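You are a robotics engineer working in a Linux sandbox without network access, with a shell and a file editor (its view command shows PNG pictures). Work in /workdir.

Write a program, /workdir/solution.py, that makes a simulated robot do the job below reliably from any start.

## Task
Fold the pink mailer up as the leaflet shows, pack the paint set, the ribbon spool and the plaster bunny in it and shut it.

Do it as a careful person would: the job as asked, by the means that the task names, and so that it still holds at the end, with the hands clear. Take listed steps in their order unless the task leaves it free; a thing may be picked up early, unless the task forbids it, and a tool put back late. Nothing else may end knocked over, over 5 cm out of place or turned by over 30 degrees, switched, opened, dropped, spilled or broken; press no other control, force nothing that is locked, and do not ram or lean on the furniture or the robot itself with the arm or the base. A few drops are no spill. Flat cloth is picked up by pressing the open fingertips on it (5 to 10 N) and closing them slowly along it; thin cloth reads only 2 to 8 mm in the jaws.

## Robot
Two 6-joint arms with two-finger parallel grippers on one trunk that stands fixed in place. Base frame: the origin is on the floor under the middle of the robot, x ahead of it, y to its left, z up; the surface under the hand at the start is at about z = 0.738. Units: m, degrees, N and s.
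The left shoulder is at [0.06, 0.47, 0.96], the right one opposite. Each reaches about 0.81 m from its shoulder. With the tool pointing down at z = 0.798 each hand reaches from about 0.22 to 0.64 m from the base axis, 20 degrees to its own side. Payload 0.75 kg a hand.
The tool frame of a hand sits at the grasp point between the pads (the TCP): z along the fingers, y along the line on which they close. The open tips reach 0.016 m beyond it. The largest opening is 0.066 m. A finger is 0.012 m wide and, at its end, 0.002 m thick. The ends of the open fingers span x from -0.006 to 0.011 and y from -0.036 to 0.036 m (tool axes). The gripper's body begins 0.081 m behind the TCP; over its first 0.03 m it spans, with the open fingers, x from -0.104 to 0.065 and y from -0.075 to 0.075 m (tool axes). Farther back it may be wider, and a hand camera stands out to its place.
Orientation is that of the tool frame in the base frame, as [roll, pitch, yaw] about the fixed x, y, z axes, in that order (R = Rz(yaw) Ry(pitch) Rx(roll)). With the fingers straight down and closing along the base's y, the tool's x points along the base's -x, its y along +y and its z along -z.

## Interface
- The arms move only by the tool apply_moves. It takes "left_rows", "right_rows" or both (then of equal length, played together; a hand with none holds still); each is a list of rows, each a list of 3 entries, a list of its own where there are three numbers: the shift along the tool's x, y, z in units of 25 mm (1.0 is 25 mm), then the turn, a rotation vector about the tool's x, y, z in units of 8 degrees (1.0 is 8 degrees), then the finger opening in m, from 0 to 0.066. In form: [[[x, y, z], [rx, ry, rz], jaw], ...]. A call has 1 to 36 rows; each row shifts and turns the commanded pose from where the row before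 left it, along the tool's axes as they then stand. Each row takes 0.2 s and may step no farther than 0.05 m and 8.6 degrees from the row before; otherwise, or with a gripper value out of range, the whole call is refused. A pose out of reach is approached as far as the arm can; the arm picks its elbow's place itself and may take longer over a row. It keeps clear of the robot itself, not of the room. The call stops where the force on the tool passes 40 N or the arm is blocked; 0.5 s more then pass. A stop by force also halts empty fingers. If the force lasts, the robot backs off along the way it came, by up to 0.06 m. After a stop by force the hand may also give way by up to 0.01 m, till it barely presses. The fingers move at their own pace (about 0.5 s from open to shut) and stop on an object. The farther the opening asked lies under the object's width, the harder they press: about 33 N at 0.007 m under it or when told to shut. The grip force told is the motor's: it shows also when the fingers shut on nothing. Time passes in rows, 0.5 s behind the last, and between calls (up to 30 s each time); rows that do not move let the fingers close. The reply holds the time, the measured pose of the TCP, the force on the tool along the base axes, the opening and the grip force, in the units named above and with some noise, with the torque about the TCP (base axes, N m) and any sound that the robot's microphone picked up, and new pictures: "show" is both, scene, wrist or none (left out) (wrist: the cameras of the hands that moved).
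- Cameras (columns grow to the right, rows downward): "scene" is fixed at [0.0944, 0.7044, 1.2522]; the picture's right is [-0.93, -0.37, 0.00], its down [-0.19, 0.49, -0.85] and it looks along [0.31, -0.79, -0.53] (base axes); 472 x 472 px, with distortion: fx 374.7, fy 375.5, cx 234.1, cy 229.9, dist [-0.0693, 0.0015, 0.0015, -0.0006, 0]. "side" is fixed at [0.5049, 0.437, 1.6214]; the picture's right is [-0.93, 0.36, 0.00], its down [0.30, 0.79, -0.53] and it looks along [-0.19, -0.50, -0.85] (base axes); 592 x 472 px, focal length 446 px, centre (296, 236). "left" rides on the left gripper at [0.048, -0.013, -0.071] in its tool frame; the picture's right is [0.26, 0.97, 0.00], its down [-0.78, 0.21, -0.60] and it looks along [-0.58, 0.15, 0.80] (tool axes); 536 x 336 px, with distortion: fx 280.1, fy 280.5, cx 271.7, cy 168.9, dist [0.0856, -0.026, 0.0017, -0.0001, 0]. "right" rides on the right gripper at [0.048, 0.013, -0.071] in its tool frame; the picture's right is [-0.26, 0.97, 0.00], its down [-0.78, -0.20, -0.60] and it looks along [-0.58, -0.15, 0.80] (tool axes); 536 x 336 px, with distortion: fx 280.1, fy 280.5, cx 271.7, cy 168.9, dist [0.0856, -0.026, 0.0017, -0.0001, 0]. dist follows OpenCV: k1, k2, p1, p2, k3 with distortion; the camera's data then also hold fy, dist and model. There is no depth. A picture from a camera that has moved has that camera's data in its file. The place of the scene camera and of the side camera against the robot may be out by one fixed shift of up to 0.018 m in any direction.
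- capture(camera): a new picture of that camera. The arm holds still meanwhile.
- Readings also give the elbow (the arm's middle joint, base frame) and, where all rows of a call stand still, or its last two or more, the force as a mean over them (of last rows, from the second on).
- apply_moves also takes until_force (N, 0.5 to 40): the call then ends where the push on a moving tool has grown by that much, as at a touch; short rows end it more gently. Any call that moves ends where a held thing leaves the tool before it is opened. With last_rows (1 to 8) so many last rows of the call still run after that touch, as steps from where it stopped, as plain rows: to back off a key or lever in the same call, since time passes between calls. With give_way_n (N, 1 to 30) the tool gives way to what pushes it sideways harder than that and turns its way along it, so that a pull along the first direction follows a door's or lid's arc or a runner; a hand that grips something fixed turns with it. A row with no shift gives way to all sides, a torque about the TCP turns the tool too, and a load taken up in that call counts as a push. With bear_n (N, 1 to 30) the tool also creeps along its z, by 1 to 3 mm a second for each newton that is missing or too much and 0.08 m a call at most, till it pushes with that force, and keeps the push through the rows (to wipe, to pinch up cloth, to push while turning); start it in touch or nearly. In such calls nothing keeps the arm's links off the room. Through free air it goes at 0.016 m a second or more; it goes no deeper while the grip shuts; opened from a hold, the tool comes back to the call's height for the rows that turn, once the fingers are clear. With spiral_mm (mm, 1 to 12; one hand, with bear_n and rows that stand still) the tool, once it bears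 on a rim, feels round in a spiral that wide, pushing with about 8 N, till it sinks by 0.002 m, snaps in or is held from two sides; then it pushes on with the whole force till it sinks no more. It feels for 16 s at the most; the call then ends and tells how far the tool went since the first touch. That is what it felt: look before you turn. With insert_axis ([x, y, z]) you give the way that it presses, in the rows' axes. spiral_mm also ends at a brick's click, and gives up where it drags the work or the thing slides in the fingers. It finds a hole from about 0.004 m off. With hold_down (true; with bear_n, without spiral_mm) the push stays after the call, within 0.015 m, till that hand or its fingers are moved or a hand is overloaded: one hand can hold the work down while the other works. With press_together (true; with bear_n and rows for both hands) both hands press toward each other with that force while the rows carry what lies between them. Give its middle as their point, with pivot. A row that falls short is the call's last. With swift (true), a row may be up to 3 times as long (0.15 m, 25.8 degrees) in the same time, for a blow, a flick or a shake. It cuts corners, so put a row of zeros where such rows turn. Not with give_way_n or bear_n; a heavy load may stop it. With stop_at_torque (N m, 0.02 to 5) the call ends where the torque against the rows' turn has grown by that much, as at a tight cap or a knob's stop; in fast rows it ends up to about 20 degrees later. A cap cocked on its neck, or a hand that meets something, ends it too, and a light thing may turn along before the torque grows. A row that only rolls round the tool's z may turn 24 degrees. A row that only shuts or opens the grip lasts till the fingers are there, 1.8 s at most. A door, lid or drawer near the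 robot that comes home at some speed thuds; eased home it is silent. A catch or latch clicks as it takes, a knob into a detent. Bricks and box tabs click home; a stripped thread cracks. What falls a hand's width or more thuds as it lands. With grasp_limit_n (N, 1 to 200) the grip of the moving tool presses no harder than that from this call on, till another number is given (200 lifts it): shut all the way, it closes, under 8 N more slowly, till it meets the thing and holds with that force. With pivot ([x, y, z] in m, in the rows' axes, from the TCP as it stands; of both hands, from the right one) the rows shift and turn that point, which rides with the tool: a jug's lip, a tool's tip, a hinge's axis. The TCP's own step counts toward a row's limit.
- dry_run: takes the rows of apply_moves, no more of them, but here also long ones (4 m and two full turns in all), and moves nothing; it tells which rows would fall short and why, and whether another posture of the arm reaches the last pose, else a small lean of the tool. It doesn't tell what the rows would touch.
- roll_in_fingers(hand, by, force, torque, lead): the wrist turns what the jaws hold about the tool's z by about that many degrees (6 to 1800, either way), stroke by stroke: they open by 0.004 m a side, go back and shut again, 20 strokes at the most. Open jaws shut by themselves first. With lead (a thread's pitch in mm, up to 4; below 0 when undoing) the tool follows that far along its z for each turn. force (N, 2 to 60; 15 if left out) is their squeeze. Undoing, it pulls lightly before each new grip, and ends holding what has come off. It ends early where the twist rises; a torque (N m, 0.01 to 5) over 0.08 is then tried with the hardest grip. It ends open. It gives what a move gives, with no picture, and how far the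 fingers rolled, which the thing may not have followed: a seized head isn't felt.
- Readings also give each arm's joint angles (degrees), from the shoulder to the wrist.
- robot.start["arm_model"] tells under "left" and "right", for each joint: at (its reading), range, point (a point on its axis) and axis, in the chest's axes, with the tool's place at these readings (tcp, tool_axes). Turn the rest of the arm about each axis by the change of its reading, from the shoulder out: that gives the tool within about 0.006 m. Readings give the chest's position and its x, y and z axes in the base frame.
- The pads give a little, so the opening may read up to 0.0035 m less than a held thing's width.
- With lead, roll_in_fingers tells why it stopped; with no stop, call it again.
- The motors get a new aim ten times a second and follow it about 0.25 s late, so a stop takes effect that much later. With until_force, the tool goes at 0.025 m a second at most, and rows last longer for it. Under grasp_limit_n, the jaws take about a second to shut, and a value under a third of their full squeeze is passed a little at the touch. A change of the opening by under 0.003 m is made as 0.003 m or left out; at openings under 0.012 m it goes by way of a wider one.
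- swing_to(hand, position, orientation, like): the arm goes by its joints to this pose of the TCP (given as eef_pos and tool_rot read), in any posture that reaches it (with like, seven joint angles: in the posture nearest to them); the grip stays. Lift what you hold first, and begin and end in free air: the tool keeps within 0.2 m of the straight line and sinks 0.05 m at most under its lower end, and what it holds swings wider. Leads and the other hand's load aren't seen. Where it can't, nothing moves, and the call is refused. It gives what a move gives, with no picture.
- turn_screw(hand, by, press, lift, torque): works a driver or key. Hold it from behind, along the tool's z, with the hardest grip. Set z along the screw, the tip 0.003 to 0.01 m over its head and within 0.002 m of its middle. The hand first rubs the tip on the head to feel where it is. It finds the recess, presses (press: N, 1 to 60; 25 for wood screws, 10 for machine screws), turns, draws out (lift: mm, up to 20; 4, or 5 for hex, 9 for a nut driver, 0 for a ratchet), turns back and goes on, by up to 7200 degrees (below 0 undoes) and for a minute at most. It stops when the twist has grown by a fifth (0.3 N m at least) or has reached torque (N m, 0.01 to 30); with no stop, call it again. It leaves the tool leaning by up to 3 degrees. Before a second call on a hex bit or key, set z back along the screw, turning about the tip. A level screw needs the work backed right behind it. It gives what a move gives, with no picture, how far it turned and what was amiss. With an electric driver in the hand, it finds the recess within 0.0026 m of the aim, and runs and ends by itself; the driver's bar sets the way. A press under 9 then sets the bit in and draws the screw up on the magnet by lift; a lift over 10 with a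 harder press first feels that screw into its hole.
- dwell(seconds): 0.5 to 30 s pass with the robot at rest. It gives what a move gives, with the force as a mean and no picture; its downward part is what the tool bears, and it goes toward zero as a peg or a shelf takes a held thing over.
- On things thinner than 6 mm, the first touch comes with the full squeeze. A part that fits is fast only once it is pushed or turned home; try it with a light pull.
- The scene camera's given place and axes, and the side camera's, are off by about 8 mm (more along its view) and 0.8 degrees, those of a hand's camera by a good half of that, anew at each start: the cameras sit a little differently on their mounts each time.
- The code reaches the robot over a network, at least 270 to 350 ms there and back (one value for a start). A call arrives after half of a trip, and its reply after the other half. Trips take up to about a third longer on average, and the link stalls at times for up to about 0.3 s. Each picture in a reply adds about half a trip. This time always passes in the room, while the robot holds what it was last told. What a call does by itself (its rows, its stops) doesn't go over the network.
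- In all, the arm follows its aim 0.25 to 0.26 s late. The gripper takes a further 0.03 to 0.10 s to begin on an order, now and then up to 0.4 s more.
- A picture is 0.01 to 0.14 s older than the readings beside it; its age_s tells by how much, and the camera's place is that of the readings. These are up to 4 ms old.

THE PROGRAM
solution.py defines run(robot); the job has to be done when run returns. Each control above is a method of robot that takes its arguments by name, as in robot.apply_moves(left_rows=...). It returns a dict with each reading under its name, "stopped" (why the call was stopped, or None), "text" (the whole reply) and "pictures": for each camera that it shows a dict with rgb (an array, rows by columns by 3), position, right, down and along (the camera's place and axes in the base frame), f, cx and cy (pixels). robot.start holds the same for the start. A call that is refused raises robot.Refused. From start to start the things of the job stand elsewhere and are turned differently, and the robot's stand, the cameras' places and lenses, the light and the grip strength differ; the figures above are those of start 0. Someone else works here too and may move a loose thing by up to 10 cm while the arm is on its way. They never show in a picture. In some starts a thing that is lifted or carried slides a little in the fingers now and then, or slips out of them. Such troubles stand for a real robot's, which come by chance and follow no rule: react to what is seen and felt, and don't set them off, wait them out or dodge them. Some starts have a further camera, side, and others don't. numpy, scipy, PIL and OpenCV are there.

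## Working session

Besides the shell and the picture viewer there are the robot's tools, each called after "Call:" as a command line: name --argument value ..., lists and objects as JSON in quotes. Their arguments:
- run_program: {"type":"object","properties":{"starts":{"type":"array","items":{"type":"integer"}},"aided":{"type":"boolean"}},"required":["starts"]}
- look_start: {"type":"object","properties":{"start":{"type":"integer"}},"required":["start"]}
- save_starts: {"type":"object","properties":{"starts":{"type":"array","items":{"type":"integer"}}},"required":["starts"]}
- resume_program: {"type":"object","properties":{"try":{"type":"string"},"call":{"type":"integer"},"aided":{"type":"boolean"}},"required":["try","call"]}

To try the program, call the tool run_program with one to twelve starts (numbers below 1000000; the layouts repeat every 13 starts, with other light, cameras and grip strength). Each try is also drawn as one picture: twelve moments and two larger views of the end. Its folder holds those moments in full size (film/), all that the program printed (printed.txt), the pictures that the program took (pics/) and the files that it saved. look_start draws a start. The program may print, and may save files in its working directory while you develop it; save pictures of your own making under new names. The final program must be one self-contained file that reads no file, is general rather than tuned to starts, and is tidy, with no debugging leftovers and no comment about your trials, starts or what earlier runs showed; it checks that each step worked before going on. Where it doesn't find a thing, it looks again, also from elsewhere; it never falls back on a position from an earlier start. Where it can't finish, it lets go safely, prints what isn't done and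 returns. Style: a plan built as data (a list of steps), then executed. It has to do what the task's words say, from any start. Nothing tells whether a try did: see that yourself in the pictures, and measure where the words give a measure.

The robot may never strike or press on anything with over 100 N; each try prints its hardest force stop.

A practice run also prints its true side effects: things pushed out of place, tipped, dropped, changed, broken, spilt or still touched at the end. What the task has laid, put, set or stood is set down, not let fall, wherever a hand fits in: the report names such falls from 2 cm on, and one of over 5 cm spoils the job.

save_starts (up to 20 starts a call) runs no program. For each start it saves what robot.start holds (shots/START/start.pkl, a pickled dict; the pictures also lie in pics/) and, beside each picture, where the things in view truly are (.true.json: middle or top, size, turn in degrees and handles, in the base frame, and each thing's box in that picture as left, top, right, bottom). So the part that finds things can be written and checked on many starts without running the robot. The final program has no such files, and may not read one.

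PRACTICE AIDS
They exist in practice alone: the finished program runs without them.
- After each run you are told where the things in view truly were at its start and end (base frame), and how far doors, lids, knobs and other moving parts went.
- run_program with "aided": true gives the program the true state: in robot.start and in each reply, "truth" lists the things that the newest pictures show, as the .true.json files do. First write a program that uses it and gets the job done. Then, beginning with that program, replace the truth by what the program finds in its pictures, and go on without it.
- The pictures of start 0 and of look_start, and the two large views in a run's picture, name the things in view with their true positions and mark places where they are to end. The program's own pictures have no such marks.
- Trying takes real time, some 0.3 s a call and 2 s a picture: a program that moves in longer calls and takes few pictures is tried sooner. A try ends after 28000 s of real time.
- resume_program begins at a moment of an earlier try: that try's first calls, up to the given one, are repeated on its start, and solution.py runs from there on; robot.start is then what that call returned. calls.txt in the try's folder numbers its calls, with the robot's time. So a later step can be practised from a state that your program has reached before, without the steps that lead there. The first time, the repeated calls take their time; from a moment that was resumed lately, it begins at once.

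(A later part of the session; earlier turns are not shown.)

```bash
cd /workdir && cat src/70_folding* src/72_lid*
```

```text
# ---------------------------------------------------------------- folding

BACK_WALL_PLACE, FRONT_WALL_PLACE, EAR_PLACE = (318, 102, 24), (404, 36, -8), (368, 38, 0)
SIDE_WALL_PLACES = {"left": (396, -35, 0), "right": (396, 40, 0)}
OVERFOLD = 148
END = {"front": -1, "back": 1}


def ear_grasp(end, wall, ear, reach=24, slant=45):
    return grasp(f"left {end} ear", (92 * END[end], 90 + reach), 90 - slant * END[end], 1,
                 {f"{end} wall": wall, f"left {end} ear": ear})


def lid_grasp(wall, slope, place=(220, 40), bearing=45):
    return grasp("lid", place, bearing, 1, {"back wall": wall, "lid": slope - wall})


def lid_slope(job):
    return job.folds["back wall"] + job.folds["lid"]


def take_ear(job, end):
    ear = FlatPanel(job.left, 90 * END[end], 90, 55)
    ear.hook()
    ear.sweep_up(22, 17, 1)
    job.expect({f"left {end} ear": 87})


def hold_floor_front(hand):
    hand.hold_down((-52, 33), (-67, 40, -67))


def lift_back_wall(job):
    """Lifts the back wall, and the lid with it, by its ear."""
    left, right = job.left, job.right
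    right.hold_down((88, 70), (-80, 40, 100), (-50, 40, 60), (-50, 15, 150))
    take_ear(job, "back")
    right.let_up()
    right.park()
    left.slide_to(BACK_WALL_PLACE)
    hold_floor_front(right)
    left.grip(14)
    left.follow(ear_grasp("back", 0, 90))
    left.pinch("the ear")
    job.expect({"back wall": 52, "left back ear": 0})
    left.follow(*[ear_grasp("back", wall, ear) for wall, ear in
                  ((20, 80), (40, 60), (60, 35), (80, 0), (95, -30), (105, -45))], rest=10)
    left.follow(*[ear_grasp("back", wall, ear) for wall, ear in ((85, -25), (70, -10))])
    left.grip(50)
    left.follow(backed(left.aim, 50))
    right.let_up()


def crease_back_wall(job):
    """Folds the back wall far over by the lid, so that it springs back to upright."""
    left, right = job.left, job.right
    bring(job, BACK_WALL_PLACE, 20)
    hold_floor_front(right)
    start = job.folds["back wall"], lid_slope(job)
    left.travel(lid_grasp(*start, (200, 165), 60))
    left.follow(lid_grasp(*start, (200, 120), 60), lid_grasp(*start, (220, 100)), lid_grasp(*start))
    left.pinch("the lid")
    job.expect({"back wall": 80, "lid": -54, "left back ear": -12, "right back ear": -24})
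    for wall, slope, force in ((70, 52, 4), (90, 50, 5), (120, 50, 6), (OVERFOLD, 52, 9)):
        left.follow(Aim(lid_grasp(wall, slope), push=force * toward(0, wall + 90)), speed=40)
    left.crease(toward(0, OVERFOLD + 90))
    left.follow(*[lid_grasp(wall, slope) for wall, slope in ((130, 44), (110, 37), (88, 32))])
    left.grip(40)
    left.follow(lid_grasp(82, 27, (220, 115)), lid_grasp(82, 27, (192, 115), 95), lid_grasp(82, 27, (188, 160), 95))
    right.let_up()


def raise_front_wall(job):
    """Folds the front wall far over by its ear, so that it springs back to upright."""
    left, right = job.left, job.right
    bring(job, FRONT_WALL_PLACE)
    right.hold_down((-88, 60), (-90, 30, 90))
    take_ear(job, "front")
    right.let_up()
    right.hold_down((30, 40), (0, 0, 0))
    left.grip(14)
    left.follow(ear_grasp("front", 0, 90))
    left.pinch("the ear")
    job.expect({"front wall": 88, "left front ear": -12, "right front ear": -15})
    for wall, ear in ((20, 80), (40, 60), (60, 35), (80, 5), (100, -25), (125, -45), (OVERFOLD, -50)):
        left.follow(Aim(ear_grasp("front", wall, ear), push=6 * (wall > 130) * toward(180, wall + 90)))
    left.crease(toward(180, OVERFOLD + 90))
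    left.follow(*[ear_grasp("front", wall, ear) for wall, ear in ((130, -40), (110, -30), (90, -25))])
    left.grip(40)
    left.follow(backed(left.aim, 50))
    left.park()
    right.let_up()


def hold_front_wall(hand, place, force=8, v=42):
    """Pinches the front wall, slides the mailer to that place and presses it down there."""
    tip = grasp("front wall", (-103, v), 150, 1, {"front wall": 88})
    hand.approach(backed(tip, 45), 30)
    hand.follow(tip)
    hand.pinch("the front wall")
    hand.follow(Aim(tip, push=-4 * Z))
    hand.slide_to(place)
    hand.follow(Aim(hand.aim, push=-force * Z))


def bring(job, place, tolerance=8):
    """Slides the mailer to that place, by its front wall or, until that stands, by a wing of the lid."""
    if job.stands_at(place, tolerance):
        return
    if job.folds["front wall"] > 70:
        hand = job.right if job.frame[1, 3] + place[1] < 140 else job.left
        hold_front_wall(hand, place, 4)
    else:
        hand, tip = job.left, lid_grasp(job.folds["back wall"], lid_slope(job), (192, 115), 95)
        hand.approach(backed(tip, 45), 44)
        hand.follow(tip)
        hand.pinch("the lid's wing")
        hand.follow(shifted(tip, 4 * Z))
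        hand.slide_to(place)
    hand.let_go(36, 45)
    hand.park()
    job.locate()


def ear_top_grasp(end, wall, ear, slant=80):
    return grasp(f"left {end} ear", (103 * END[end], 120), 90 - slant * END[end], 1,
                 {f"{end} wall": wall, f"left {end} ear": ear})


def fold_ear(job, side, end):
    """Swings an ear in from above and folds it far over, so that it stays along the floor's edge."""
    hand, name = job.hands[side], f"{side} {end} ear"
    hold_front_wall(hand.other, EAR_PLACE, v=51)
    wall, ear = job.folds[f"{end} wall"], max(job.folds[name], -15)
    hand.travel(backed(ear_top_grasp(end, wall, ear, 32), 45), 38)
    hand.follow(ear_top_grasp(end, wall, ear, 32), Aim(ear_top_grasp(end, wall, 15, 38), 24),
                ear_top_grasp(end, wall, 45, 60), Aim(ear_top_grasp(end, 86, 65), 14))
    hand.pinch("the ear")
    hand.follow(*[ear_top_grasp(end, 88, ear) for ear in np.linspace(75, 153, 6)], rest=20)
    hand.follow(*[ear_top_grasp(end, 88, ear) for ear in (135, 115, 95)])
    job.expect({name: 87})
    hand.let_go()
    hand.park()
    hand.other.let_go()


def side_folds(outer, roll):
    return {"left outer wall": outer, "left wall top": roll / 2, "left inner wall": roll / 2}


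def straddle(outer, inner):
    """The hand whose two fingertips are at these places (v, w) across the side wall."""
    span = np.subtract(inner, outer)
    lean = np.degrees(np.arctan2(span[1], -span[0]))
    return Aim(hand_pose((30, *(outer + span / 2)), -90, lean, 180), min(OPEN, np.linalg.norm(span)))


def raise_side_wall(job, side):
    """Tips the mailer to get a finger under the side wall's edge, and breaks the wall's creases in."""
    hand = job.hands[side]

    def inner_grasp(outer, roll):
        return grasp("left inner wall", (0, 206), 90, 1, side_folds(outer, roll))

    hold_front_wall(hand.other, SIDE_WALL_PLACES[side])
    wall, held = FlatPanel(hand, 0, 165, 72.2), hand.other.aim
    hand.travel(wall.pad(0, 8, 25, OPEN))
    hand.follow(wall.pad(0, 8, 4, OPEN))
    hand.settle()
    hand.other.follow(turn_about((59, 0, 0), 12 * Y) @ held)
    hand.follow(Aim(wall.pad(0, -3, 4), HOOK_JAW), Aim(wall.pad(0, -3, 4), push=-2 * Y), speed=20)
    hand.other.follow(held, Aim(held, push=-8 * Z))
    job.expect({f"{side} outer wall": 33, f"{side} wall top": 8, f"{side} inner wall": 38})
    wall.sweep_up(12, 11, 5)
    hand.follow(inner_grasp(0, 90), inner_grasp(2, 110), rest=10)
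    hand.follow(*[inner_grasp(*angles) for angles in ((25, 82), (45, 58), (68, 34))], rest=10)
    hand.follow(inner_grasp(50, 42), inner_grasp(36, 48))
    hand.let_go()
    hand.other.let_go()


def roll_side_wall(job, side):
    """Stands the outer wall up with one finger while the other rolls the inner wall over the ears."""
    hand, heard = job.hands[side], job.rig.clicks
    hold_front_wall(hand.other, SIDE_WALL_PLACES[side])
    start = straddle((215, 44), (183, 76))
    hand.travel(start.pose, start.jaw)
    job.expect({f"{side} outer wall": 89, f"{side} wall top": 60, f"{side} inner wall": 120})
    hand.follow(straddle((167, 44), (135, 76)), straddle((136, 54), (104, 86)), straddle((113, 54), (81, 86)))
    hand.follow(*[straddle((96, min(54, w)), (v, w)) for v, w in ((60, 80), (56, 65), (58, 52), (66, 42), (76, 38), (83, 38))],
                speed=20)
    squeeze_wall(hand)
    hand.other.let_go()
    lock_tabs(hand, heard)
    job.expect({f"{side} outer wall": 90, "back wall": 88})
    job.expect({f"{side} {part}": 90 for part in ("wall top", "inner wall", "front ear", "back ear")}, SURE)


def squeeze_wall(hand):
    """Squeezes the rolled wall until its three layers lie flat on each other."""
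    pinch = hand_pose((30, 89.5, hand.tip[2, 3]), twist=180)
    for _ in range(12):
        hand.follow(Aim(pinch, 0, -6 * Z), rest=15, grasp_limit_n=FULL_GRIP)
        if hand.gap < 9.3:
            return
    raise Trouble("the wall does not close up")


def lock_tabs(hand, heard):
    """Eases the grip on the wall while the back of a finger of the other hand presses on its top,
    until its tabs click home."""
    rig, other = hand.rig, hand.other
    top = hand_pose((-27, -13.5 - hand.tip[1, 3], 80), -29, 64, 80)
    other.travel(shifted(top, (-6, 0, 14)), 12)
    other.follow(shifted(top, 8 * Z))
    other.settle()
    for force in (25, 27, 29, 30):
        other.follow(top, Aim(top, push=force * (0.06 * Y - Z)), speed=20, rest=5)
        for limit in (10, 6, 4, 3, 2, 1):
            if rig.clicks == heard:
                hand.follow(Aim(hand.aim, 0, -6 * Z), rest=10, grasp_limit_n=limit)
        if rig.clicks > heard:
            break
        other.follow(top)
        squeeze_wall(hand)
    hand.follow(Aim(hand.tip, 20), rest=15, grasp_limit_n=FULL_GRIP)
    other.follow(other.tip, shifted(other.tip, (-4, 0, 8)), backed(shifted(other.tip, 8 * Z), 40))
    other.park()
    hand.let_go(36, 55)
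    if rig.clicks == heard:
        raise Trouble("the wall's tabs have not clicked home")


# ---------------------------------------------------------------- the lid

LID_PLACE, SHUTTING_PLACE = (356, 15, 0), (370, 58, 12)


def lid_folds(slope, flap=0):
    return {"back wall": 89, "lid": slope - 89, "tuck flap": flap}


def flap_grasp(slope, flap):
    return grasp("tuck flap", (281, 60), 80, -1, lid_folds(slope, flap))


def fold_flap(job):
    """Pinches the tuck flap from the side and folds it far over."""
    hold_front_wall(job.right, LID_PLACE, 16)
    hand, slope, flap = job.left, lid_slope(job), job.folds["tuck flap"]
    hand.travel(backed(flap_grasp(slope, flap), 40), 50)
    hand.follow(flap_grasp(slope, flap))
    hand.pinch("the tuck flap")
    job.expect({"tuck flap": 78, "lid": job.folds["lid"]})
    hand.follow(*[flap_grasp(slope, flap) for flap in np.linspace(flap, 135, 10)], rest=20)
    hand.follow(*[flap_grasp(slope, flap) for flap in (120, 100, 82)])
    hand.let_go(back=40)
    job.right.let_go()


def fork(slope, wing, radius, slack, force=0, tilt=20):
    """The hand with its upper fingertip against the outside of the wing and its lower finger under the lid."""
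    jaw = max(12, radius * sin(wing - tilt) + slack)
    place = (196, 81.5, CARD / 2) + radius * toward(90, wing)
    return Aim(panel_frames(lid_folds(slope))["lid"] @ pad_pose(place, -90, 90 - tilt, 180, -jaw), jaw, -force * Y)


def fold_wing(job, side):
    """Pinches a wing to fold it up, then squeezes it far over, so that it stays square to the lid."""
    hand, name = job.hands[side], f"{side} lid wing"

    def wing_grasp(wing):
        return grasp("left lid wing", (196, 122), 79, 1, {**lid_folds(slope), "left lid wing": wing})

    bring(job, LID_PLACE, 14)
    hand.other.hold_down((27, 0), (0, 28, 0))
    slope, wing = lid_slope(job), job.folds[name]
    hand.travel(backed(wing_grasp(wing), 40), 50)
    hand.follow(wing_grasp(wing))
    hand.pinch("the lid's wing")
    job.expect({name: 55})
    hand.follow(*map(wing_grasp, np.linspace(wing, 100, 5)), rest=10)
    hand.follow(*map(wing_grasp, (80, 55)))
    hand.let_go(back=35)
    start = fork(slope, 25, 85, 12)
    hand.travel(start.pose, start.jaw)
    hand.follow(*[fork(slope, wing, 44, 12, force) for wing, force in ((40, 0), (60, 1.5), (85, 2.4), (110, 2.2), (130, 1.8))],
                speed=40)
    hand.follow(fork(slope, 149, 44, 2, 1.2), speed=30, rest=20)
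    job.expect({name: 86, "lid": job.folds["lid"]})
    hand.follow(fork(slope, 125, 44, 12), fork(slope, 95, 44, 12), fork(slope, 50, 60, 25))
    hand.other.let_up()


def corner_straddle(slope, flap, on_lid=32, on_flap=32, slant=45, v=25):
    """The hand with one fingertip on the lid and the other on the tuck flap, so far from their crease."""
    frames = panel_frames(lid_folds(slope, flap))
    rear = carry(frames["lid"], (242.4 - on_lid, v, 0))
    front = carry(frames["tuck flap"], (242.4 + on_flap, v, 0))
    across = unit(rear - front)
    along = cos(slant) * np.cross(Y, across) - sin(slant) * Y
    return Aim(pose((rear + front) / 2, np.column_stack([np.cross(across, along), across, along])),
               min(OPEN, np.linalg.norm(front - rear)))


def raise_lid(job):
    """Swings the lid past upright by a wing."""
    def wing_grasp(slope):
        return grasp("left lid wing", (192, 116), 50, 1, {**lid_folds(slope), "left lid wing": 88})

    bring(job, SHUTTING_PLACE, 14)
    hand, start = job.left, lid_slope(job)
    hand.approach(backed(wing_grasp(start), 45), 30)
    hand.follow(wing_grasp(start))
    hand.pinch("the lid's wing")
    job.expect({"lid": 8})
    hand.follow(*[Aim(wing_grasp(slope), push=-2.5 * Z) for slope in np.linspace(start, 118, 7)], rest=15)
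    hand.follow(wing_grasp(106))
    hand.let_go(back=40)


def lid_press(slope, jaw, lean=0, slant=25, force=2):
    """The hand with its rear fingertip on the lid."""
    place = carry(panel_frames(lid_folds(slope))["lid"], (210, 25, 0))
    axes = turn(-lean * Y) @ turn(-slant * X) @ hand_pose(place, twist=90)[:3, :3]
    return Aim(pose(place, axes) @ pose((0, -jaw / 2, 0)), jaw, -force * Z)


def shut_lid(job):
    """Brings the lid down with its flap bent in past the front wall, and presses it home."""
    bring(job, SHUTTING_PLACE, 14)
    hand, slope = job.left, lid_slope(job)
    start = corner_straddle(slope, job.folds["tuck flap"], slant=40)
    hand.approach(backed(start.pose, 45), OPEN)
    hand.follow(start.pose)
    job.expect({"lid": 91, "tuck flap": 88})
    for slope, flap, slant, force in ((slope, 85, 40, 2), (110, 105, 38, 4), (120, 117, 36, 3), (130, 123, 34, 2),
                                      (140, 123, 32, 2), (150, 122, 30, 2), (160, 116, 30, 2)):
        hand.follow(replace(corner_straddle(slope, flap, slant=slant), push=-force * Z), speed=30)
    hand.follow(lid_press(160, 38, 15, 30), lid_press(160, 60), speed=30)
    hand.follow(*[lid_press(slope, 60) for slope in (165, 170, 175, 180)], speed=20)
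    hand.follow(lid_press(180, 60, force=10), rest=8)
    hand.follow(hand.tip)
    hand.follow(shifted(hand.tip, 10 * Z), speed=20)
    hand.follow(shifted(hand.tip, 60 * Z))
```

```bash
cd /workdir && cat src/10_geometry* src/20_pictures* dev/devkit.py dev/sp.py dev/vs.py; cat mk odd outs
```

```text
"""Folds a roll-end mailer, packs three things in it and shuts it.

Lengths are in millimetres and angles in degrees; poses are 4 x 4 matrices. The pose of a
hand is that of its fingertips. The mailer's frame lies on the table under the middle of its
floor: u points from the front wall to the lid, v to the left, w up.
"""
import re
from contextlib import suppress
from dataclasses import dataclass, field, replace
from functools import lru_cache
from itertools import product

import cv2
import numpy as np
from scipy import ndimage, optimize
from scipy.spatial import ConvexHull, cKDTree
from scipy.spatial.distance import cdist
from scipy.spatial.transform import Rotation

HANDS = ("left", "right")
SIDE = {"left": 1, "right": -1}
OTHER = {"left": "right", "right": "left"}
X, Y, Z = np.eye(3)


class Trouble(Exception):
    """A step did not have the result that it should have."""


# ---------------------------------------------------------------- geometry

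def unit(v):
    v = np.asarray(v, float)
    return v / (np.linalg.norm(v, axis=-1, keepdims=True) + 1e-12)


def turn(vector):
    """Rotation matrix of a rotation vector."""
    return cv2.Rodrigues(np.radians(np.asarray(vector, float)))[0]


def turn_vector(matrix):
    return Rotation.from_matrix(matrix).as_rotvec(degrees=True)


def pose(place=(0, 0, 0), axes=None):
    result = np.eye(4)
    result[:3, 3] = place
    if axes is not None:
        result[:3, :3] = axes
    return result


def inverse(frame):
    return pose(-frame[:3, :3].T @ frame[:3, 3], frame[:3, :3].T)


def carry(frame, points):
    return np.asarray(points, float) @ frame[:3, :3].T + frame[:3, 3]


def turn_about(point, vector):
    axes = turn(vector)
    return pose(point - axes @ np.asarray(point, float), axes)


def level_pose(x, y, z, yaw):
    return pose((x, y, z), turn(yaw * Z))


def yaw_of(frame):
    return np.degrees(np.arctan2(frame[1, 0], frame[0, 0]))


def shifted(frame, by):
    return pose(by) @ frame


def distance(a, b):
    """Shift and turn between two poses."""
    cosine = (np.trace(a[:3, :3].T @ b[:3, :3]) - 1) / 2
    return np.linalg.norm(a[:3, 3] - b[:3, 3]), np.degrees(np.arccos(np.clip(cosine, -1, 1)))


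def between(a, b, count):
    """So many evenly spaced poses after a, the last of them b."""
    spin = turn_vector(a[:3, :3].T @ b[:3, :3])
    return [pose(a[:3, 3] + t * (b[:3, 3] - a[:3, 3]), a[:3, :3] @ turn(t * spin))
            for t in np.arange(1, count + 1) / count]


def sin(angle):
    return np.sin(np.radians(angle))


def cos(angle):
    return np.cos(np.radians(angle))


# ---------------------------------------------------------------- the arms' kinematics

SHOULDER = {hand: np.array([60.0, 470.0 * side, 960.0]) for hand, side in SIDE.items()}
UPPER_ARM, FOREARM, ELBOW_CRANK = 305.9, 300.0, 11.25
TIP_FROM_TCP = pose((2.8, 0, 16))
TIP_FROM_WRIST = np.array([2.8, 0, 215.7])
JOINT_RANGE = np.array([[-172, 172], [-100, 69], [16, 175], [-172, 172], [5, 124], [-173, 173]])


def forward(hand, joints):
    sense = -SIDE[hand]
    axes = turn(sense * joints[0] * Z)
    elbow = SHOULDER[hand] + axes @ turn((joints[1] + ELBOW_CRANK) * Y) @ Z * UPPER_ARM
    axes = axes @ turn((joints[1] + joints[2] - 90) * Y)
    wrist = elbow + axes[:, 0] * FOREARM
    axes = (axes @ turn(sense * joints[3] * X) @ turn(joints[4] * Y)
            @ turn(sense * joints[5] * X) @ turn(90 * Y))
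    return pose(wrist + axes @ TIP_FROM_WRIST, axes)


def backward(hand, tip):
    """Joint angles for a pose, elbow up; None if it is too far away."""
    sense = -SIDE[hand]
    span = carry(tip, -TIP_FROM_WRIST) - SHOULDER[hand]
    reach = np.linalg.norm(span)
    if not 100 < reach < UPPER_ARM + FOREARM:
        return None
    bearing = np.degrees(np.arctan2(span[1], span[0]))
    at_shoulder, at_wrist, from_vertical = np.degrees(np.arccos([
        (UPPER_ARM ** 2 + reach ** 2 - FOREARM ** 2) / (2 * UPPER_ARM * reach),
        (FOREARM ** 2 + reach ** 2 - UPPER_ARM ** 2) / (2 * FOREARM * reach), span[2] / reach]))
    lift, bend = from_vertical - at_shoulder - ELBOW_CRANK, at_shoulder + at_wrist + ELBOW_CRANK
    rest = (turn(bearing * Z) @ turn((lift + bend - 90) * Y)).T @ tip[:3, :3] @ turn(-90 * Y)
    roll, pitch, spin = np.degrees([np.arctan2(rest[1, 0], -rest[2, 0]),
                                    np.arccos(np.clip(rest[0, 0], -1, 1)),
                                    np.arctan2(rest[0, 1], rest[0, 2])])
    return np.array([sense * bearing, lift, bend, sense * roll, pitch, sense * spin])


def leeway(joints):
    """How far the joint that is nearest to an end of its range can still go."""
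    return -np.inf if joints is None else np.minimum(joints - JOINT_RANGE[:, 0], JOINT_RANGE[:, 1] - joints).min()


def read_pose(reply, hand):
    axes = Rotation.from_euler("xyz", reply[hand + "_tool_rot"], degrees=True).as_matrix()
    return pose(1000 * np.array(reply[hand + "_eef_pos"]), axes) @ TIP_FROM_TCP


def read_joints(reply, hand):
    told = np.delete(np.array(reply[hand + "_joint angles"], float), 2)
    finer = backward(hand, read_pose(reply, hand))
    return finer if finer is not None and np.abs(finer - told).max() < 1 else told


# ---------------------------------------------------------------- pictures

class Picture:
    """One picture with its lens, the place told for its camera and what its colours say."""

    def __init__(self, name, data, reading):
        self.name, self.rgb = name, np.asarray(data["rgb"])
        self.size = np.array(self.rgb.shape[1::-1])
        self.focal = np.array([data["f"], data.get("fy", data["f"])])
        self.centre = np.array([data["cx"], data["cy"]])
        self.dist = np.array(data.get("dist", np.zeros(5)), float)
        left, _, right = np.linalg.svd(np.column_stack([data["right"], data["down"], data["along"]]))
        self.told = pose(1000 * np.asarray(data["position"]), left @ right)
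        self.camera = self.told
        self.joints = {hand: read_joints(reading, hand) for hand in HANDS}
        self.gaps = {hand: 1000 * reading[hand + "_finger_gap"] for hand in HANDS}
        self.mount = inverse(read_pose(reading, name)) @ self.told if name in HANDS else None
        self.smooth = cv2.GaussianBlur(self.rgb.astype(np.float32), (0, 0), 0.8)
        self.light = self.smooth.max(2)
        self.pinkness = self.smooth @ np.float32([1, -2, 1])
        self.dark = self.light < 0.33 * np.percentile(self.light, 90)
        self.pink = (self.pinkness > 0.16 * (self.light + 10)) & ~self.dark
        solid = cv2.morphologyEx(self.dark.astype(np.uint8), cv2.MORPH_OPEN, np.ones((7, 7)))
        self.hidden = cv2.dilate(solid, np.ones((11, 11))) > 0

    def project(self, points, camera=None):
        """Pixels of points; those far out of view land far outside the picture."""
        local = carry(inverse(self.camera if camera is None else camera), points)
        depth = np.maximum(local[..., 2], np.hypot(local[..., 0], local[..., 1]) / 1.7 + 1e-6)
        x, y = local[..., 0] / depth, local[..., 1] / depth
        k1, k2, p1, p2, k3 = self.dist
        r = x * x + y * y
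        gain = 1 + r * (k1 + r * (k2 + r * k3))
        bent = np.stack([x * gain + 2 * p1 * x * y + p2 * (r + 2 * x * x),
                         y * gain + 2 * p2 * x * y + p1 * (r + 2 * y * y)], -1)
        return bent * self.focal + self.centre

    def rays(self, pixels):
        lens = np.array([[self.focal[0], 0, self.centre[0]], [0, self.focal[1], self.centre[1]], [0, 0, 1]])
        flat = cv2.undistortPoints(np.array(pixels, float).reshape(-1, 1, 2), lens, self.dist)[:, 0]
        return unit(np.c_[flat, np.ones(len(flat))]) @ self.camera[:3, :3].T

    def on_level(self, pixels, height):
        rays = self.rays(pixels)
        return self.camera[:3, 3] + rays * ((height - self.camera[2, 3]) / rays[:, 2:])

    def shows(self, pixels, rim=6):
        return np.all((pixels > rim) & (pixels < self.size - 1 - rim), -1)


def sample(image, pixels):
    return ndimage.map_coordinates(np.asarray(image, np.float32), [pixels[..., 1], pixels[..., 0]],
                                   order=1, mode="nearest")


def mask_edge(mask, skip):
    """Pixels on the edge of a mask and their outward normals."""
    rows, columns = np.nonzero(mask & ~ndimage.binary_erosion(mask, border_value=1) & ~skip)
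    down, right = np.gradient(cv2.GaussianBlur(mask.astype(np.float32), (0, 0), 2))
    return np.c_[columns, rows].astype(float), -unit(np.c_[right[rows, columns], down[rows, columns]])


def edge_offsets(image, pixels, normals):
    """How far along each normal the image steps down, and by how much it does."""
    profile = sample(image, pixels[:, None] + normals[:, None] * np.linspace(-4, 4, 17)[:, None])
    high, low = profile[:, :3].mean(1), profile[:, -3:].mean(1)
    share = np.clip((profile - low[:, None]) / np.maximum(high - low, 1e-3)[:, None], 0, 1)
    return (share.mean(1) - 0.5) * 8.5, high - low


def fit(misfit, start, spread, middle=0.0, rounds=30):
    """Robust least squares, with a normal prior of that spread about the middle."""
    def residuals(x):
        r = misfit(x)
        return np.r_[np.sign(r) * np.sqrt(np.log1p(r * r)), (x - middle) / spread]

    start = np.asarray(start, float)
    found = optimize.least_squares(lambda d: residuals(start + d), 0 * start, x_scale=spread,
                                   max_nfev=rounds, ftol=1e-5)
    return start + found.x


def nudge(six, depth):
    """A small shift and turn of a camera about the point that far ahead of it."""
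    return pose(six[:3]) @ turn_about(depth * Z, six[3:])


# ================= dev only
import pickle, os, traceback, sys, time
np.set_printoptions(precision=1,suppress=True,linewidth=220)
FAKE=False; SHOOT=False; VERBOSE=False; STATE=None; UPTO=99; FROM=None; body=None
def ab(n): return ''.join(w[0] for w in n.split()).upper()
class Spy:
    """logs calls"""
    def __init__(s,robot,n=0):
        s.r=robot; s.start=robot.start; s.Refused=robot.Refused; s.n=n; s.log=[]; s.T={}; s.seen={}; s.note(robot.start); s.rig=None; s.pics={}
    def note(s,rep):
        for t in rep.get('truth',[]): k=t['name'].replace('pink mailer ',''); s.T[k]=t; s.seen[k]=s.n
    def __getattr__(s,name):
        f=getattr(s.r,name)
        def call(**kw):
            rep=f(**kw); s.n+=1; s.note(rep); s.pics.update(rep.get('pictures',{}))
            s.log.append(dict(n=s.n,call=name,where=[f.name for f in traceback.extract_stack()[-9:-1]],rep={k:v for k,v in rep.items() if k!='pictures'},frame=job.frame,arms={h:(a.aim.copy(),a.sense.copy(),a.command.copy()) for h,a in s.rig.arms.items()}))
            for l in rep['text'].split('\n'):
                if l and not l.startswith(('t:','left_','right_','chest','taken','truth','stops so far')) and 'joints allow' not in l: print('   !',s.n,l[:200].replace('; the commanded pose is now the measured one',''))
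            return rep
        return call
    def box(s):
        m=s.T['pink mailer']; return level_pose(*(1000*np.array(m['centre'])-[0,0,1.5]),m['yaw']+90)
    def folds(s,age=1e9): return {k:t['now'] for k,t in s.T.items() if 'now' in t and s.n-s.seen[k]<=age}
    def say(s):
        if 'pink mailer' not in s.T: return ''
        m=s.T['pink mailer']
        now={'@':f"{round(1000*m['centre'][0])},{round(1000*m['centre'][1])},{m['yaw']+90:.0f}",'t':str(m['tilt']),**{ab(k):str(round(a)) for k,a in sorted(s.folds().items())}}
        for t in THINGS:
            if t.name in s.T and s.n-s.seen[t.name]<5:
                k=s.T[t.name]; p=carry(inverse(s.box()),1000*np.array(k['centre']))
                if np.abs(p[:2]).max()<100: now[ab(t.name)]=f"({p[0]:.0f},{p[1]:.0f},{p[2]:.0f};{(k['yaw']-m['yaw'])%180-90:.0f},t{k['tilt']})"
        old=s.__dict__.get('said',{}); s.said=now
        return ' '.join(k+v for k,v in now.items() if old.get(k,'0')!=v)
OFF=None
def save(name,step=None):
    if FAKE: return
    r=job.rig; d={k:v for k,v in job.__dict__.items() if k not in('rig','hands','left','right')}
    for k in ('loose','packed'): d[k]={t.name:w for t,w in d[k].items()}
    pickle.dump(dict(n=spy.n,step=step,values=r.calibration.values,arms={h:{k:v for k,v in a.__dict__.items() if k!='load'} for h,a in r.arms.items()},cams=r.fixed_cameras,T=spy.T,reading={**{k:v for k,v in r.reading.items() if k!='pictures'},'t':spy.log[-1]['rep'].get('t',r.reading['t'])},job=d,OFF=OFF,B=job.frame),open(f'state_{name}.pkl','wb'))
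def shoot(name,cams=None):
    pickle.dump(dict(P=[(n,spy.pics[n]) for n in cams or (*rig.fixed_cameras,*HANDS)],reading={k:v for k,v in rig.reading.items() if k!='pictures'},values=rig.calibration.values,B=OFF@spy.box() if OFF is not None and spy.T else job.frame,frame=job.frame,true=spy.folds(),folds=dict(job.folds),doubts=dict(job.doubts),T=spy.T,OFF=OFF),open(f'shot_{name}.pkl','wb'))
_track=track; QS=[]
def track(*a):
    r=_track(*a); QS.append(r[1]); return r
_locate=Job.locate
def locate(s):
    global OFF
    if FAKE: return 0
    old=s.frame,dict(s.folds),dict(s.doubts); k=len(QS); odd=True
    try: moved=_locate(s); odd=len(QS)>k+1
    finally:
        if SHOOT or odd: new=s.frame,s.folds,s.doubts; s.frame,s.folds,s.doubts=old; shoot(spy.n); s.frame,s.folds,s.doubts=new
    t=''
    if spy.T:
        if OFF is None: OFF=s.frame@inverse(spy.box())
        E=inverse(OFF@spy.box())@s.frame
        if np.abs(E[:2,3]).max()>3.5 or abs(yaw_of(E))>1.6: t=f'err{np.r_[E[:2,3],yaw_of(E)]}'
        t+=''.join(f' {ab(n)}{s.folds[n]:.0f}/{a:.0f}' for n,a in spy.folds(4).items() if abs(s.folds[n]-a)>(20 if 'top' in n or 'inner' in n or 'ear' in n and a>89 else 7))
    if t or odd or moved>8: print(f'   locate {spy.n} moved {moved:.0f} q',np.round(100*np.array(QS[k:])).astype(int),t)
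    return moved
Job.locate=locate
_follow=Hand.follow
def follow(s,*a,**k):
    _follow(s,*a,**k); f=sys._getframe(1)
    if not(VERBOSE is True or VERBOSE and f.f_code.co_name in VERBOSE): return
    A=s.aim[:3,3]; print(spy.n,s.name[0],f.f_code.co_name[:5],*np.round(A).astype(int),'e',*np.round(s.tip[:3,3]-A).astype(int),'g',round(s.gap,1),spy.say())
Hand.follow=follow
_init=Trouble.__init__
def tinit(s,*a):
    _init(s,*a); print('   TROUBLE',spy.n,'>'.join(f.name for f in traceback.extract_stack()[-7:-1] if f.filename.endswith('solution.py') or 1),str(a[0])[:60],spy.say())
Trouble.__init__=tinit
_check=check_contents
def check_contents(job):
    try: _check(job)
    finally:
        if not FAKE: shoot(f'in{len(job.packed)}_{spy.n}',['right'])
_spot=spot; BK=[]
def err(t,w): return np.linalg.norm((w[:3,3]-carry(OFF,1000*np.array(spy.T[t.name]['centre'])))[:2]) if t.name in spy.T and OFF is not None and spy.n-spy.seen[t.name]<2 else -1
def spot(job,*a):
    old={t.name:w for t,w in job.loose.items()}; seen=_spot(job,*a); f=sys._getframe(1).f_code.co_name
    if not FAKE:
        BK.append(f[0]+':'+','.join('%.0f'%err(t,job.loose[t]) if t in seen else '-' for t in THINGS if t not in job.packed))
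        pickle.dump(dict(P=spy.pics['right'],reading={k:v for k,v in rig.reading.items() if k!='pictures'},values=rig.calibration.values,frame=job.frame,T=spy.T,OFF=OFF,old=old,target=a[1],tray=job.tray,packed={t.name:w for t,w in job.packed.items()},f=f),open(f'spot_{spy.n}.pkl','wb'))
    return seen
def do(i):
    QS.clear(); BK.clear(); ok=perform(job,PLAN[i]); save(i+1,i+1)
    print(f'{i+1:2d}@{spy.n}',PLAN[i].what[:22],'ok' if ok else 'FAIL',f'q{100*min(QS,default=1):.0f}',f'({job.frame[0,3]:.0f},{job.frame[1,3]:.0f},{yaw_of(job.frame):.0f})' if job.frame is not None else '',' '.join(f'{ab(n)}{job.folds[n]:.0f}' for n in sorted(job.handled)),*BK[-12:],'|',spy.say()); return ok
def run(robot):
    global rig,spy,job,OFF
    st=None
    if robot.start['t']>1:
        import glob
        sts=[pickle.load(open(f,'rb')) for f in sorted(glob.glob('/workdir/runs/'+(STATE or '*/state_[0-9]*.pkl')))[::-1]]
        st=min(sts,key=lambda s:abs(s['reading']['t']-robot.start['t']))
        if abs(st['reading']['t']-robot.start['t'])>1: print('STATE t off',st['reading']['t'],robot.start['t'],st['n'])
    if st: robot.start.update({k:v for k,v in st['reading'].items() if k not in robot.start})
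    spy=Spy(robot,st['n'] if st else 0); job=Job(spy); rig=spy.rig=job.rig; first=0; t0=time.time()
    if st:
        rig.calibration.values=st['values']; rig.fixed_cameras=st['cams']; OFF=st.get('OFF')
        for h,a in rig.arms.items(): a.__dict__.update(st['arms'][h])
        for k,t in st['T'].items():
            if k not in spy.T and 'truth' in robot.start: spy.T[k]=t; spy.seen[k]=0
        if 'job' in st:
            job.__dict__.update(st['job']); by={t.name:t for t in THINGS}
            for k in ('loose','packed'): setattr(job,k,{by[n]:w for n,w in st['job'][k].items()})
            if job.tray is None and job.loose: job.tray=np.array([w[:2,3] for w in job.loose.values()])
            if st['step']>12: job.expect({f'{s} {p}':90 for s in HANDS for p in ('wall top','inner wall','front ear','back ear')},SURE)
        else: job.frame=st.get('B',rig.calibration.blank); job.expect({k:t['now'] for k,t in st['T'].items() if abs(t.get('now',0))>3})
        first=FROM if FROM is not None else st['step']
        if FAKE: robot.prepare(job)
    try:
        if body: body(job)
        else:
            for i in range(first,min(UPTO,len(PLAN))):
                if not do(i): break
    except Exception as e: print('CRASH',repr(e)[:200],'|',' > '.join(f'{f.name}:{f.line[:50]}' for f in traceback.extract_tb(e.__traceback__)[-4:]),'|',spy.n,spy.say())
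    print(f'real {time.time()-t0:.0f}s'); pickle.dump(spy.log,open('log.pkl','wb')); print('\n'*3000)
"""sp.py glob: backing at the true place, error, and best false match, per spot picture"""
import sys,glob,numpy as np; sys.path[:0]=['/workdir','/workdir/dev']
import solution as S; from vs import load,true
from multiprocessing import Pool
def one(f):
    d,p=load(f); z=d['frame'][2,3]; s=S.Sighting([p],z); out=[]
    for t in S.THINGS:
        if t.name in d['packed'] or t.name not in d['T']: continue
        w=true(d,t); mine=S.apart(w,d['target'])<20
        if not mine and d['f']=='check_place': continue
        e,b=s.fit(t,w[:2,3],z+5,14)
        F=[s.fit(t,q,z+5,14) for q in s.likely_places(t) if np.linalg.norm(q-d['target'][:2,3])<160 and np.linalg.norm(q-w[:2,3])>30]
        out.append((f,d['f'][0],round(np.linalg.norm((p.camera-w)[:3,3])),t.name[-5:],mine,b,S.apart(e,w),max([b for e,b in F if S.apart(e,w)>20],default=0)))
    return out
if __name__=='__main__':
    R=sum(Pool(2).map(one,sorted(glob.glob(sys.argv[1]))),[])
    for k in ('t set','spool','bunny'):
        for lo,hi in ((0,125),(125,185),(185,999)):
            r=[x for x in R if x[3]==k and lo<=x[2]<hi and x[4]]
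            if r: print(k,lo,len(r),'backing',np.percentile([x[5] for x in r],[0,10,50]).round(2).tolist(),'err',np.percentile([x[6] for x in r],[50,100]).round(0))
    for x in R:
        if x[2]>125 and (x[4] and x[5]<.4 or x[5]>.28 and x[6]>9) or x[7]>.22: print(x[0][14:-4],*x[1:5],f'b{x[5]:.2f} e{x[6]:.0f} false{x[7]:.2f}')
"""vs.py out files: spot pictures with tints and true silhouettes"""
import sys,pickle,numpy as np,cv2; sys.path.insert(0,'/workdir')
import solution as S
def load(f):
    d=pickle.load(open(f,'rb')); C=S.Calibration(); C.values=d['values']; p=S.Picture('right',d['P'],d['reading']); p.camera=C.camera(p); return d,p
def true(d,t):
    k=d['T'][t.name]; return d['OFF']@S.level_pose(*1000*np.array(k['centre']),k['yaw'])
if __name__=='__main__':
    rows=[]
    for f in sys.argv[2:]:
        d,p=load(f); t=S.tints(p,d['frame'][2,3]); a=p.rgb.copy()
        b=np.uint8(np.clip(t['white'][...,None]*[255,255,255]+t['teal'][...,None]*[0,200,200]+t['yellow'][...,None]*[230,200,0]+(~p.dark)[...,None]*[50,0,0],0,255))
        for th in S.THINGS:
            if th.name in d['T']:
                m=S.silhouette(p,[S.carry(true(d,th),q) for q in th.parts]); cv2.drawContours(b,cv2.findContours(m,cv2.RETR_LIST,cv2.CHAIN_APPROX_NONE)[0],-1,(255,0,255),1)
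        rows.append(cv2.resize(np.vstack([a,b]),None,fx=.55,fy=.55,interpolation=cv2.INTER_AREA))
    n=4; rows+=[0*rows[0]]*(-len(rows)%n if len(rows)>n else 0)
    cv2.imwrite(sys.argv[1],np.vstack([np.hstack(rows[i:i+n]) for i in range(0,len(rows),n)])[...,::-1])
#!/bin/bash
cd /workdir; cat src/[1-7]* dev/devkit.py dev/exp.py > solution.py; python3 -c "import solution"
#!/bin/bash
# odd run [width]: troubles, failures and locate deviations only
/workdir/outs $1 400 | grep -v -E '^ ?[0-9]+@.* ok ' | grep -v -E 'click|^Trying|^real' | sed 's/   TROUBLE/ T/; s/<module>>//; s/run>do>perform>//;s/do>perform>//; s/perform>//; s/pack>stow>//; s/transfer>//' | cut -c1-${2:-130}
#!/bin/bash
# outs [run number] [width]: printed.txt of every start of a run
n=${1:-$(ls /workdir/runs | sort | tail -1 | cut -d_ -f1)}
for d in /workdir/runs/${n}_*; do echo "## $(basename $d)"; grep -v '^$' $d/printed.txt | cut -c1-${2:-200}; done
```

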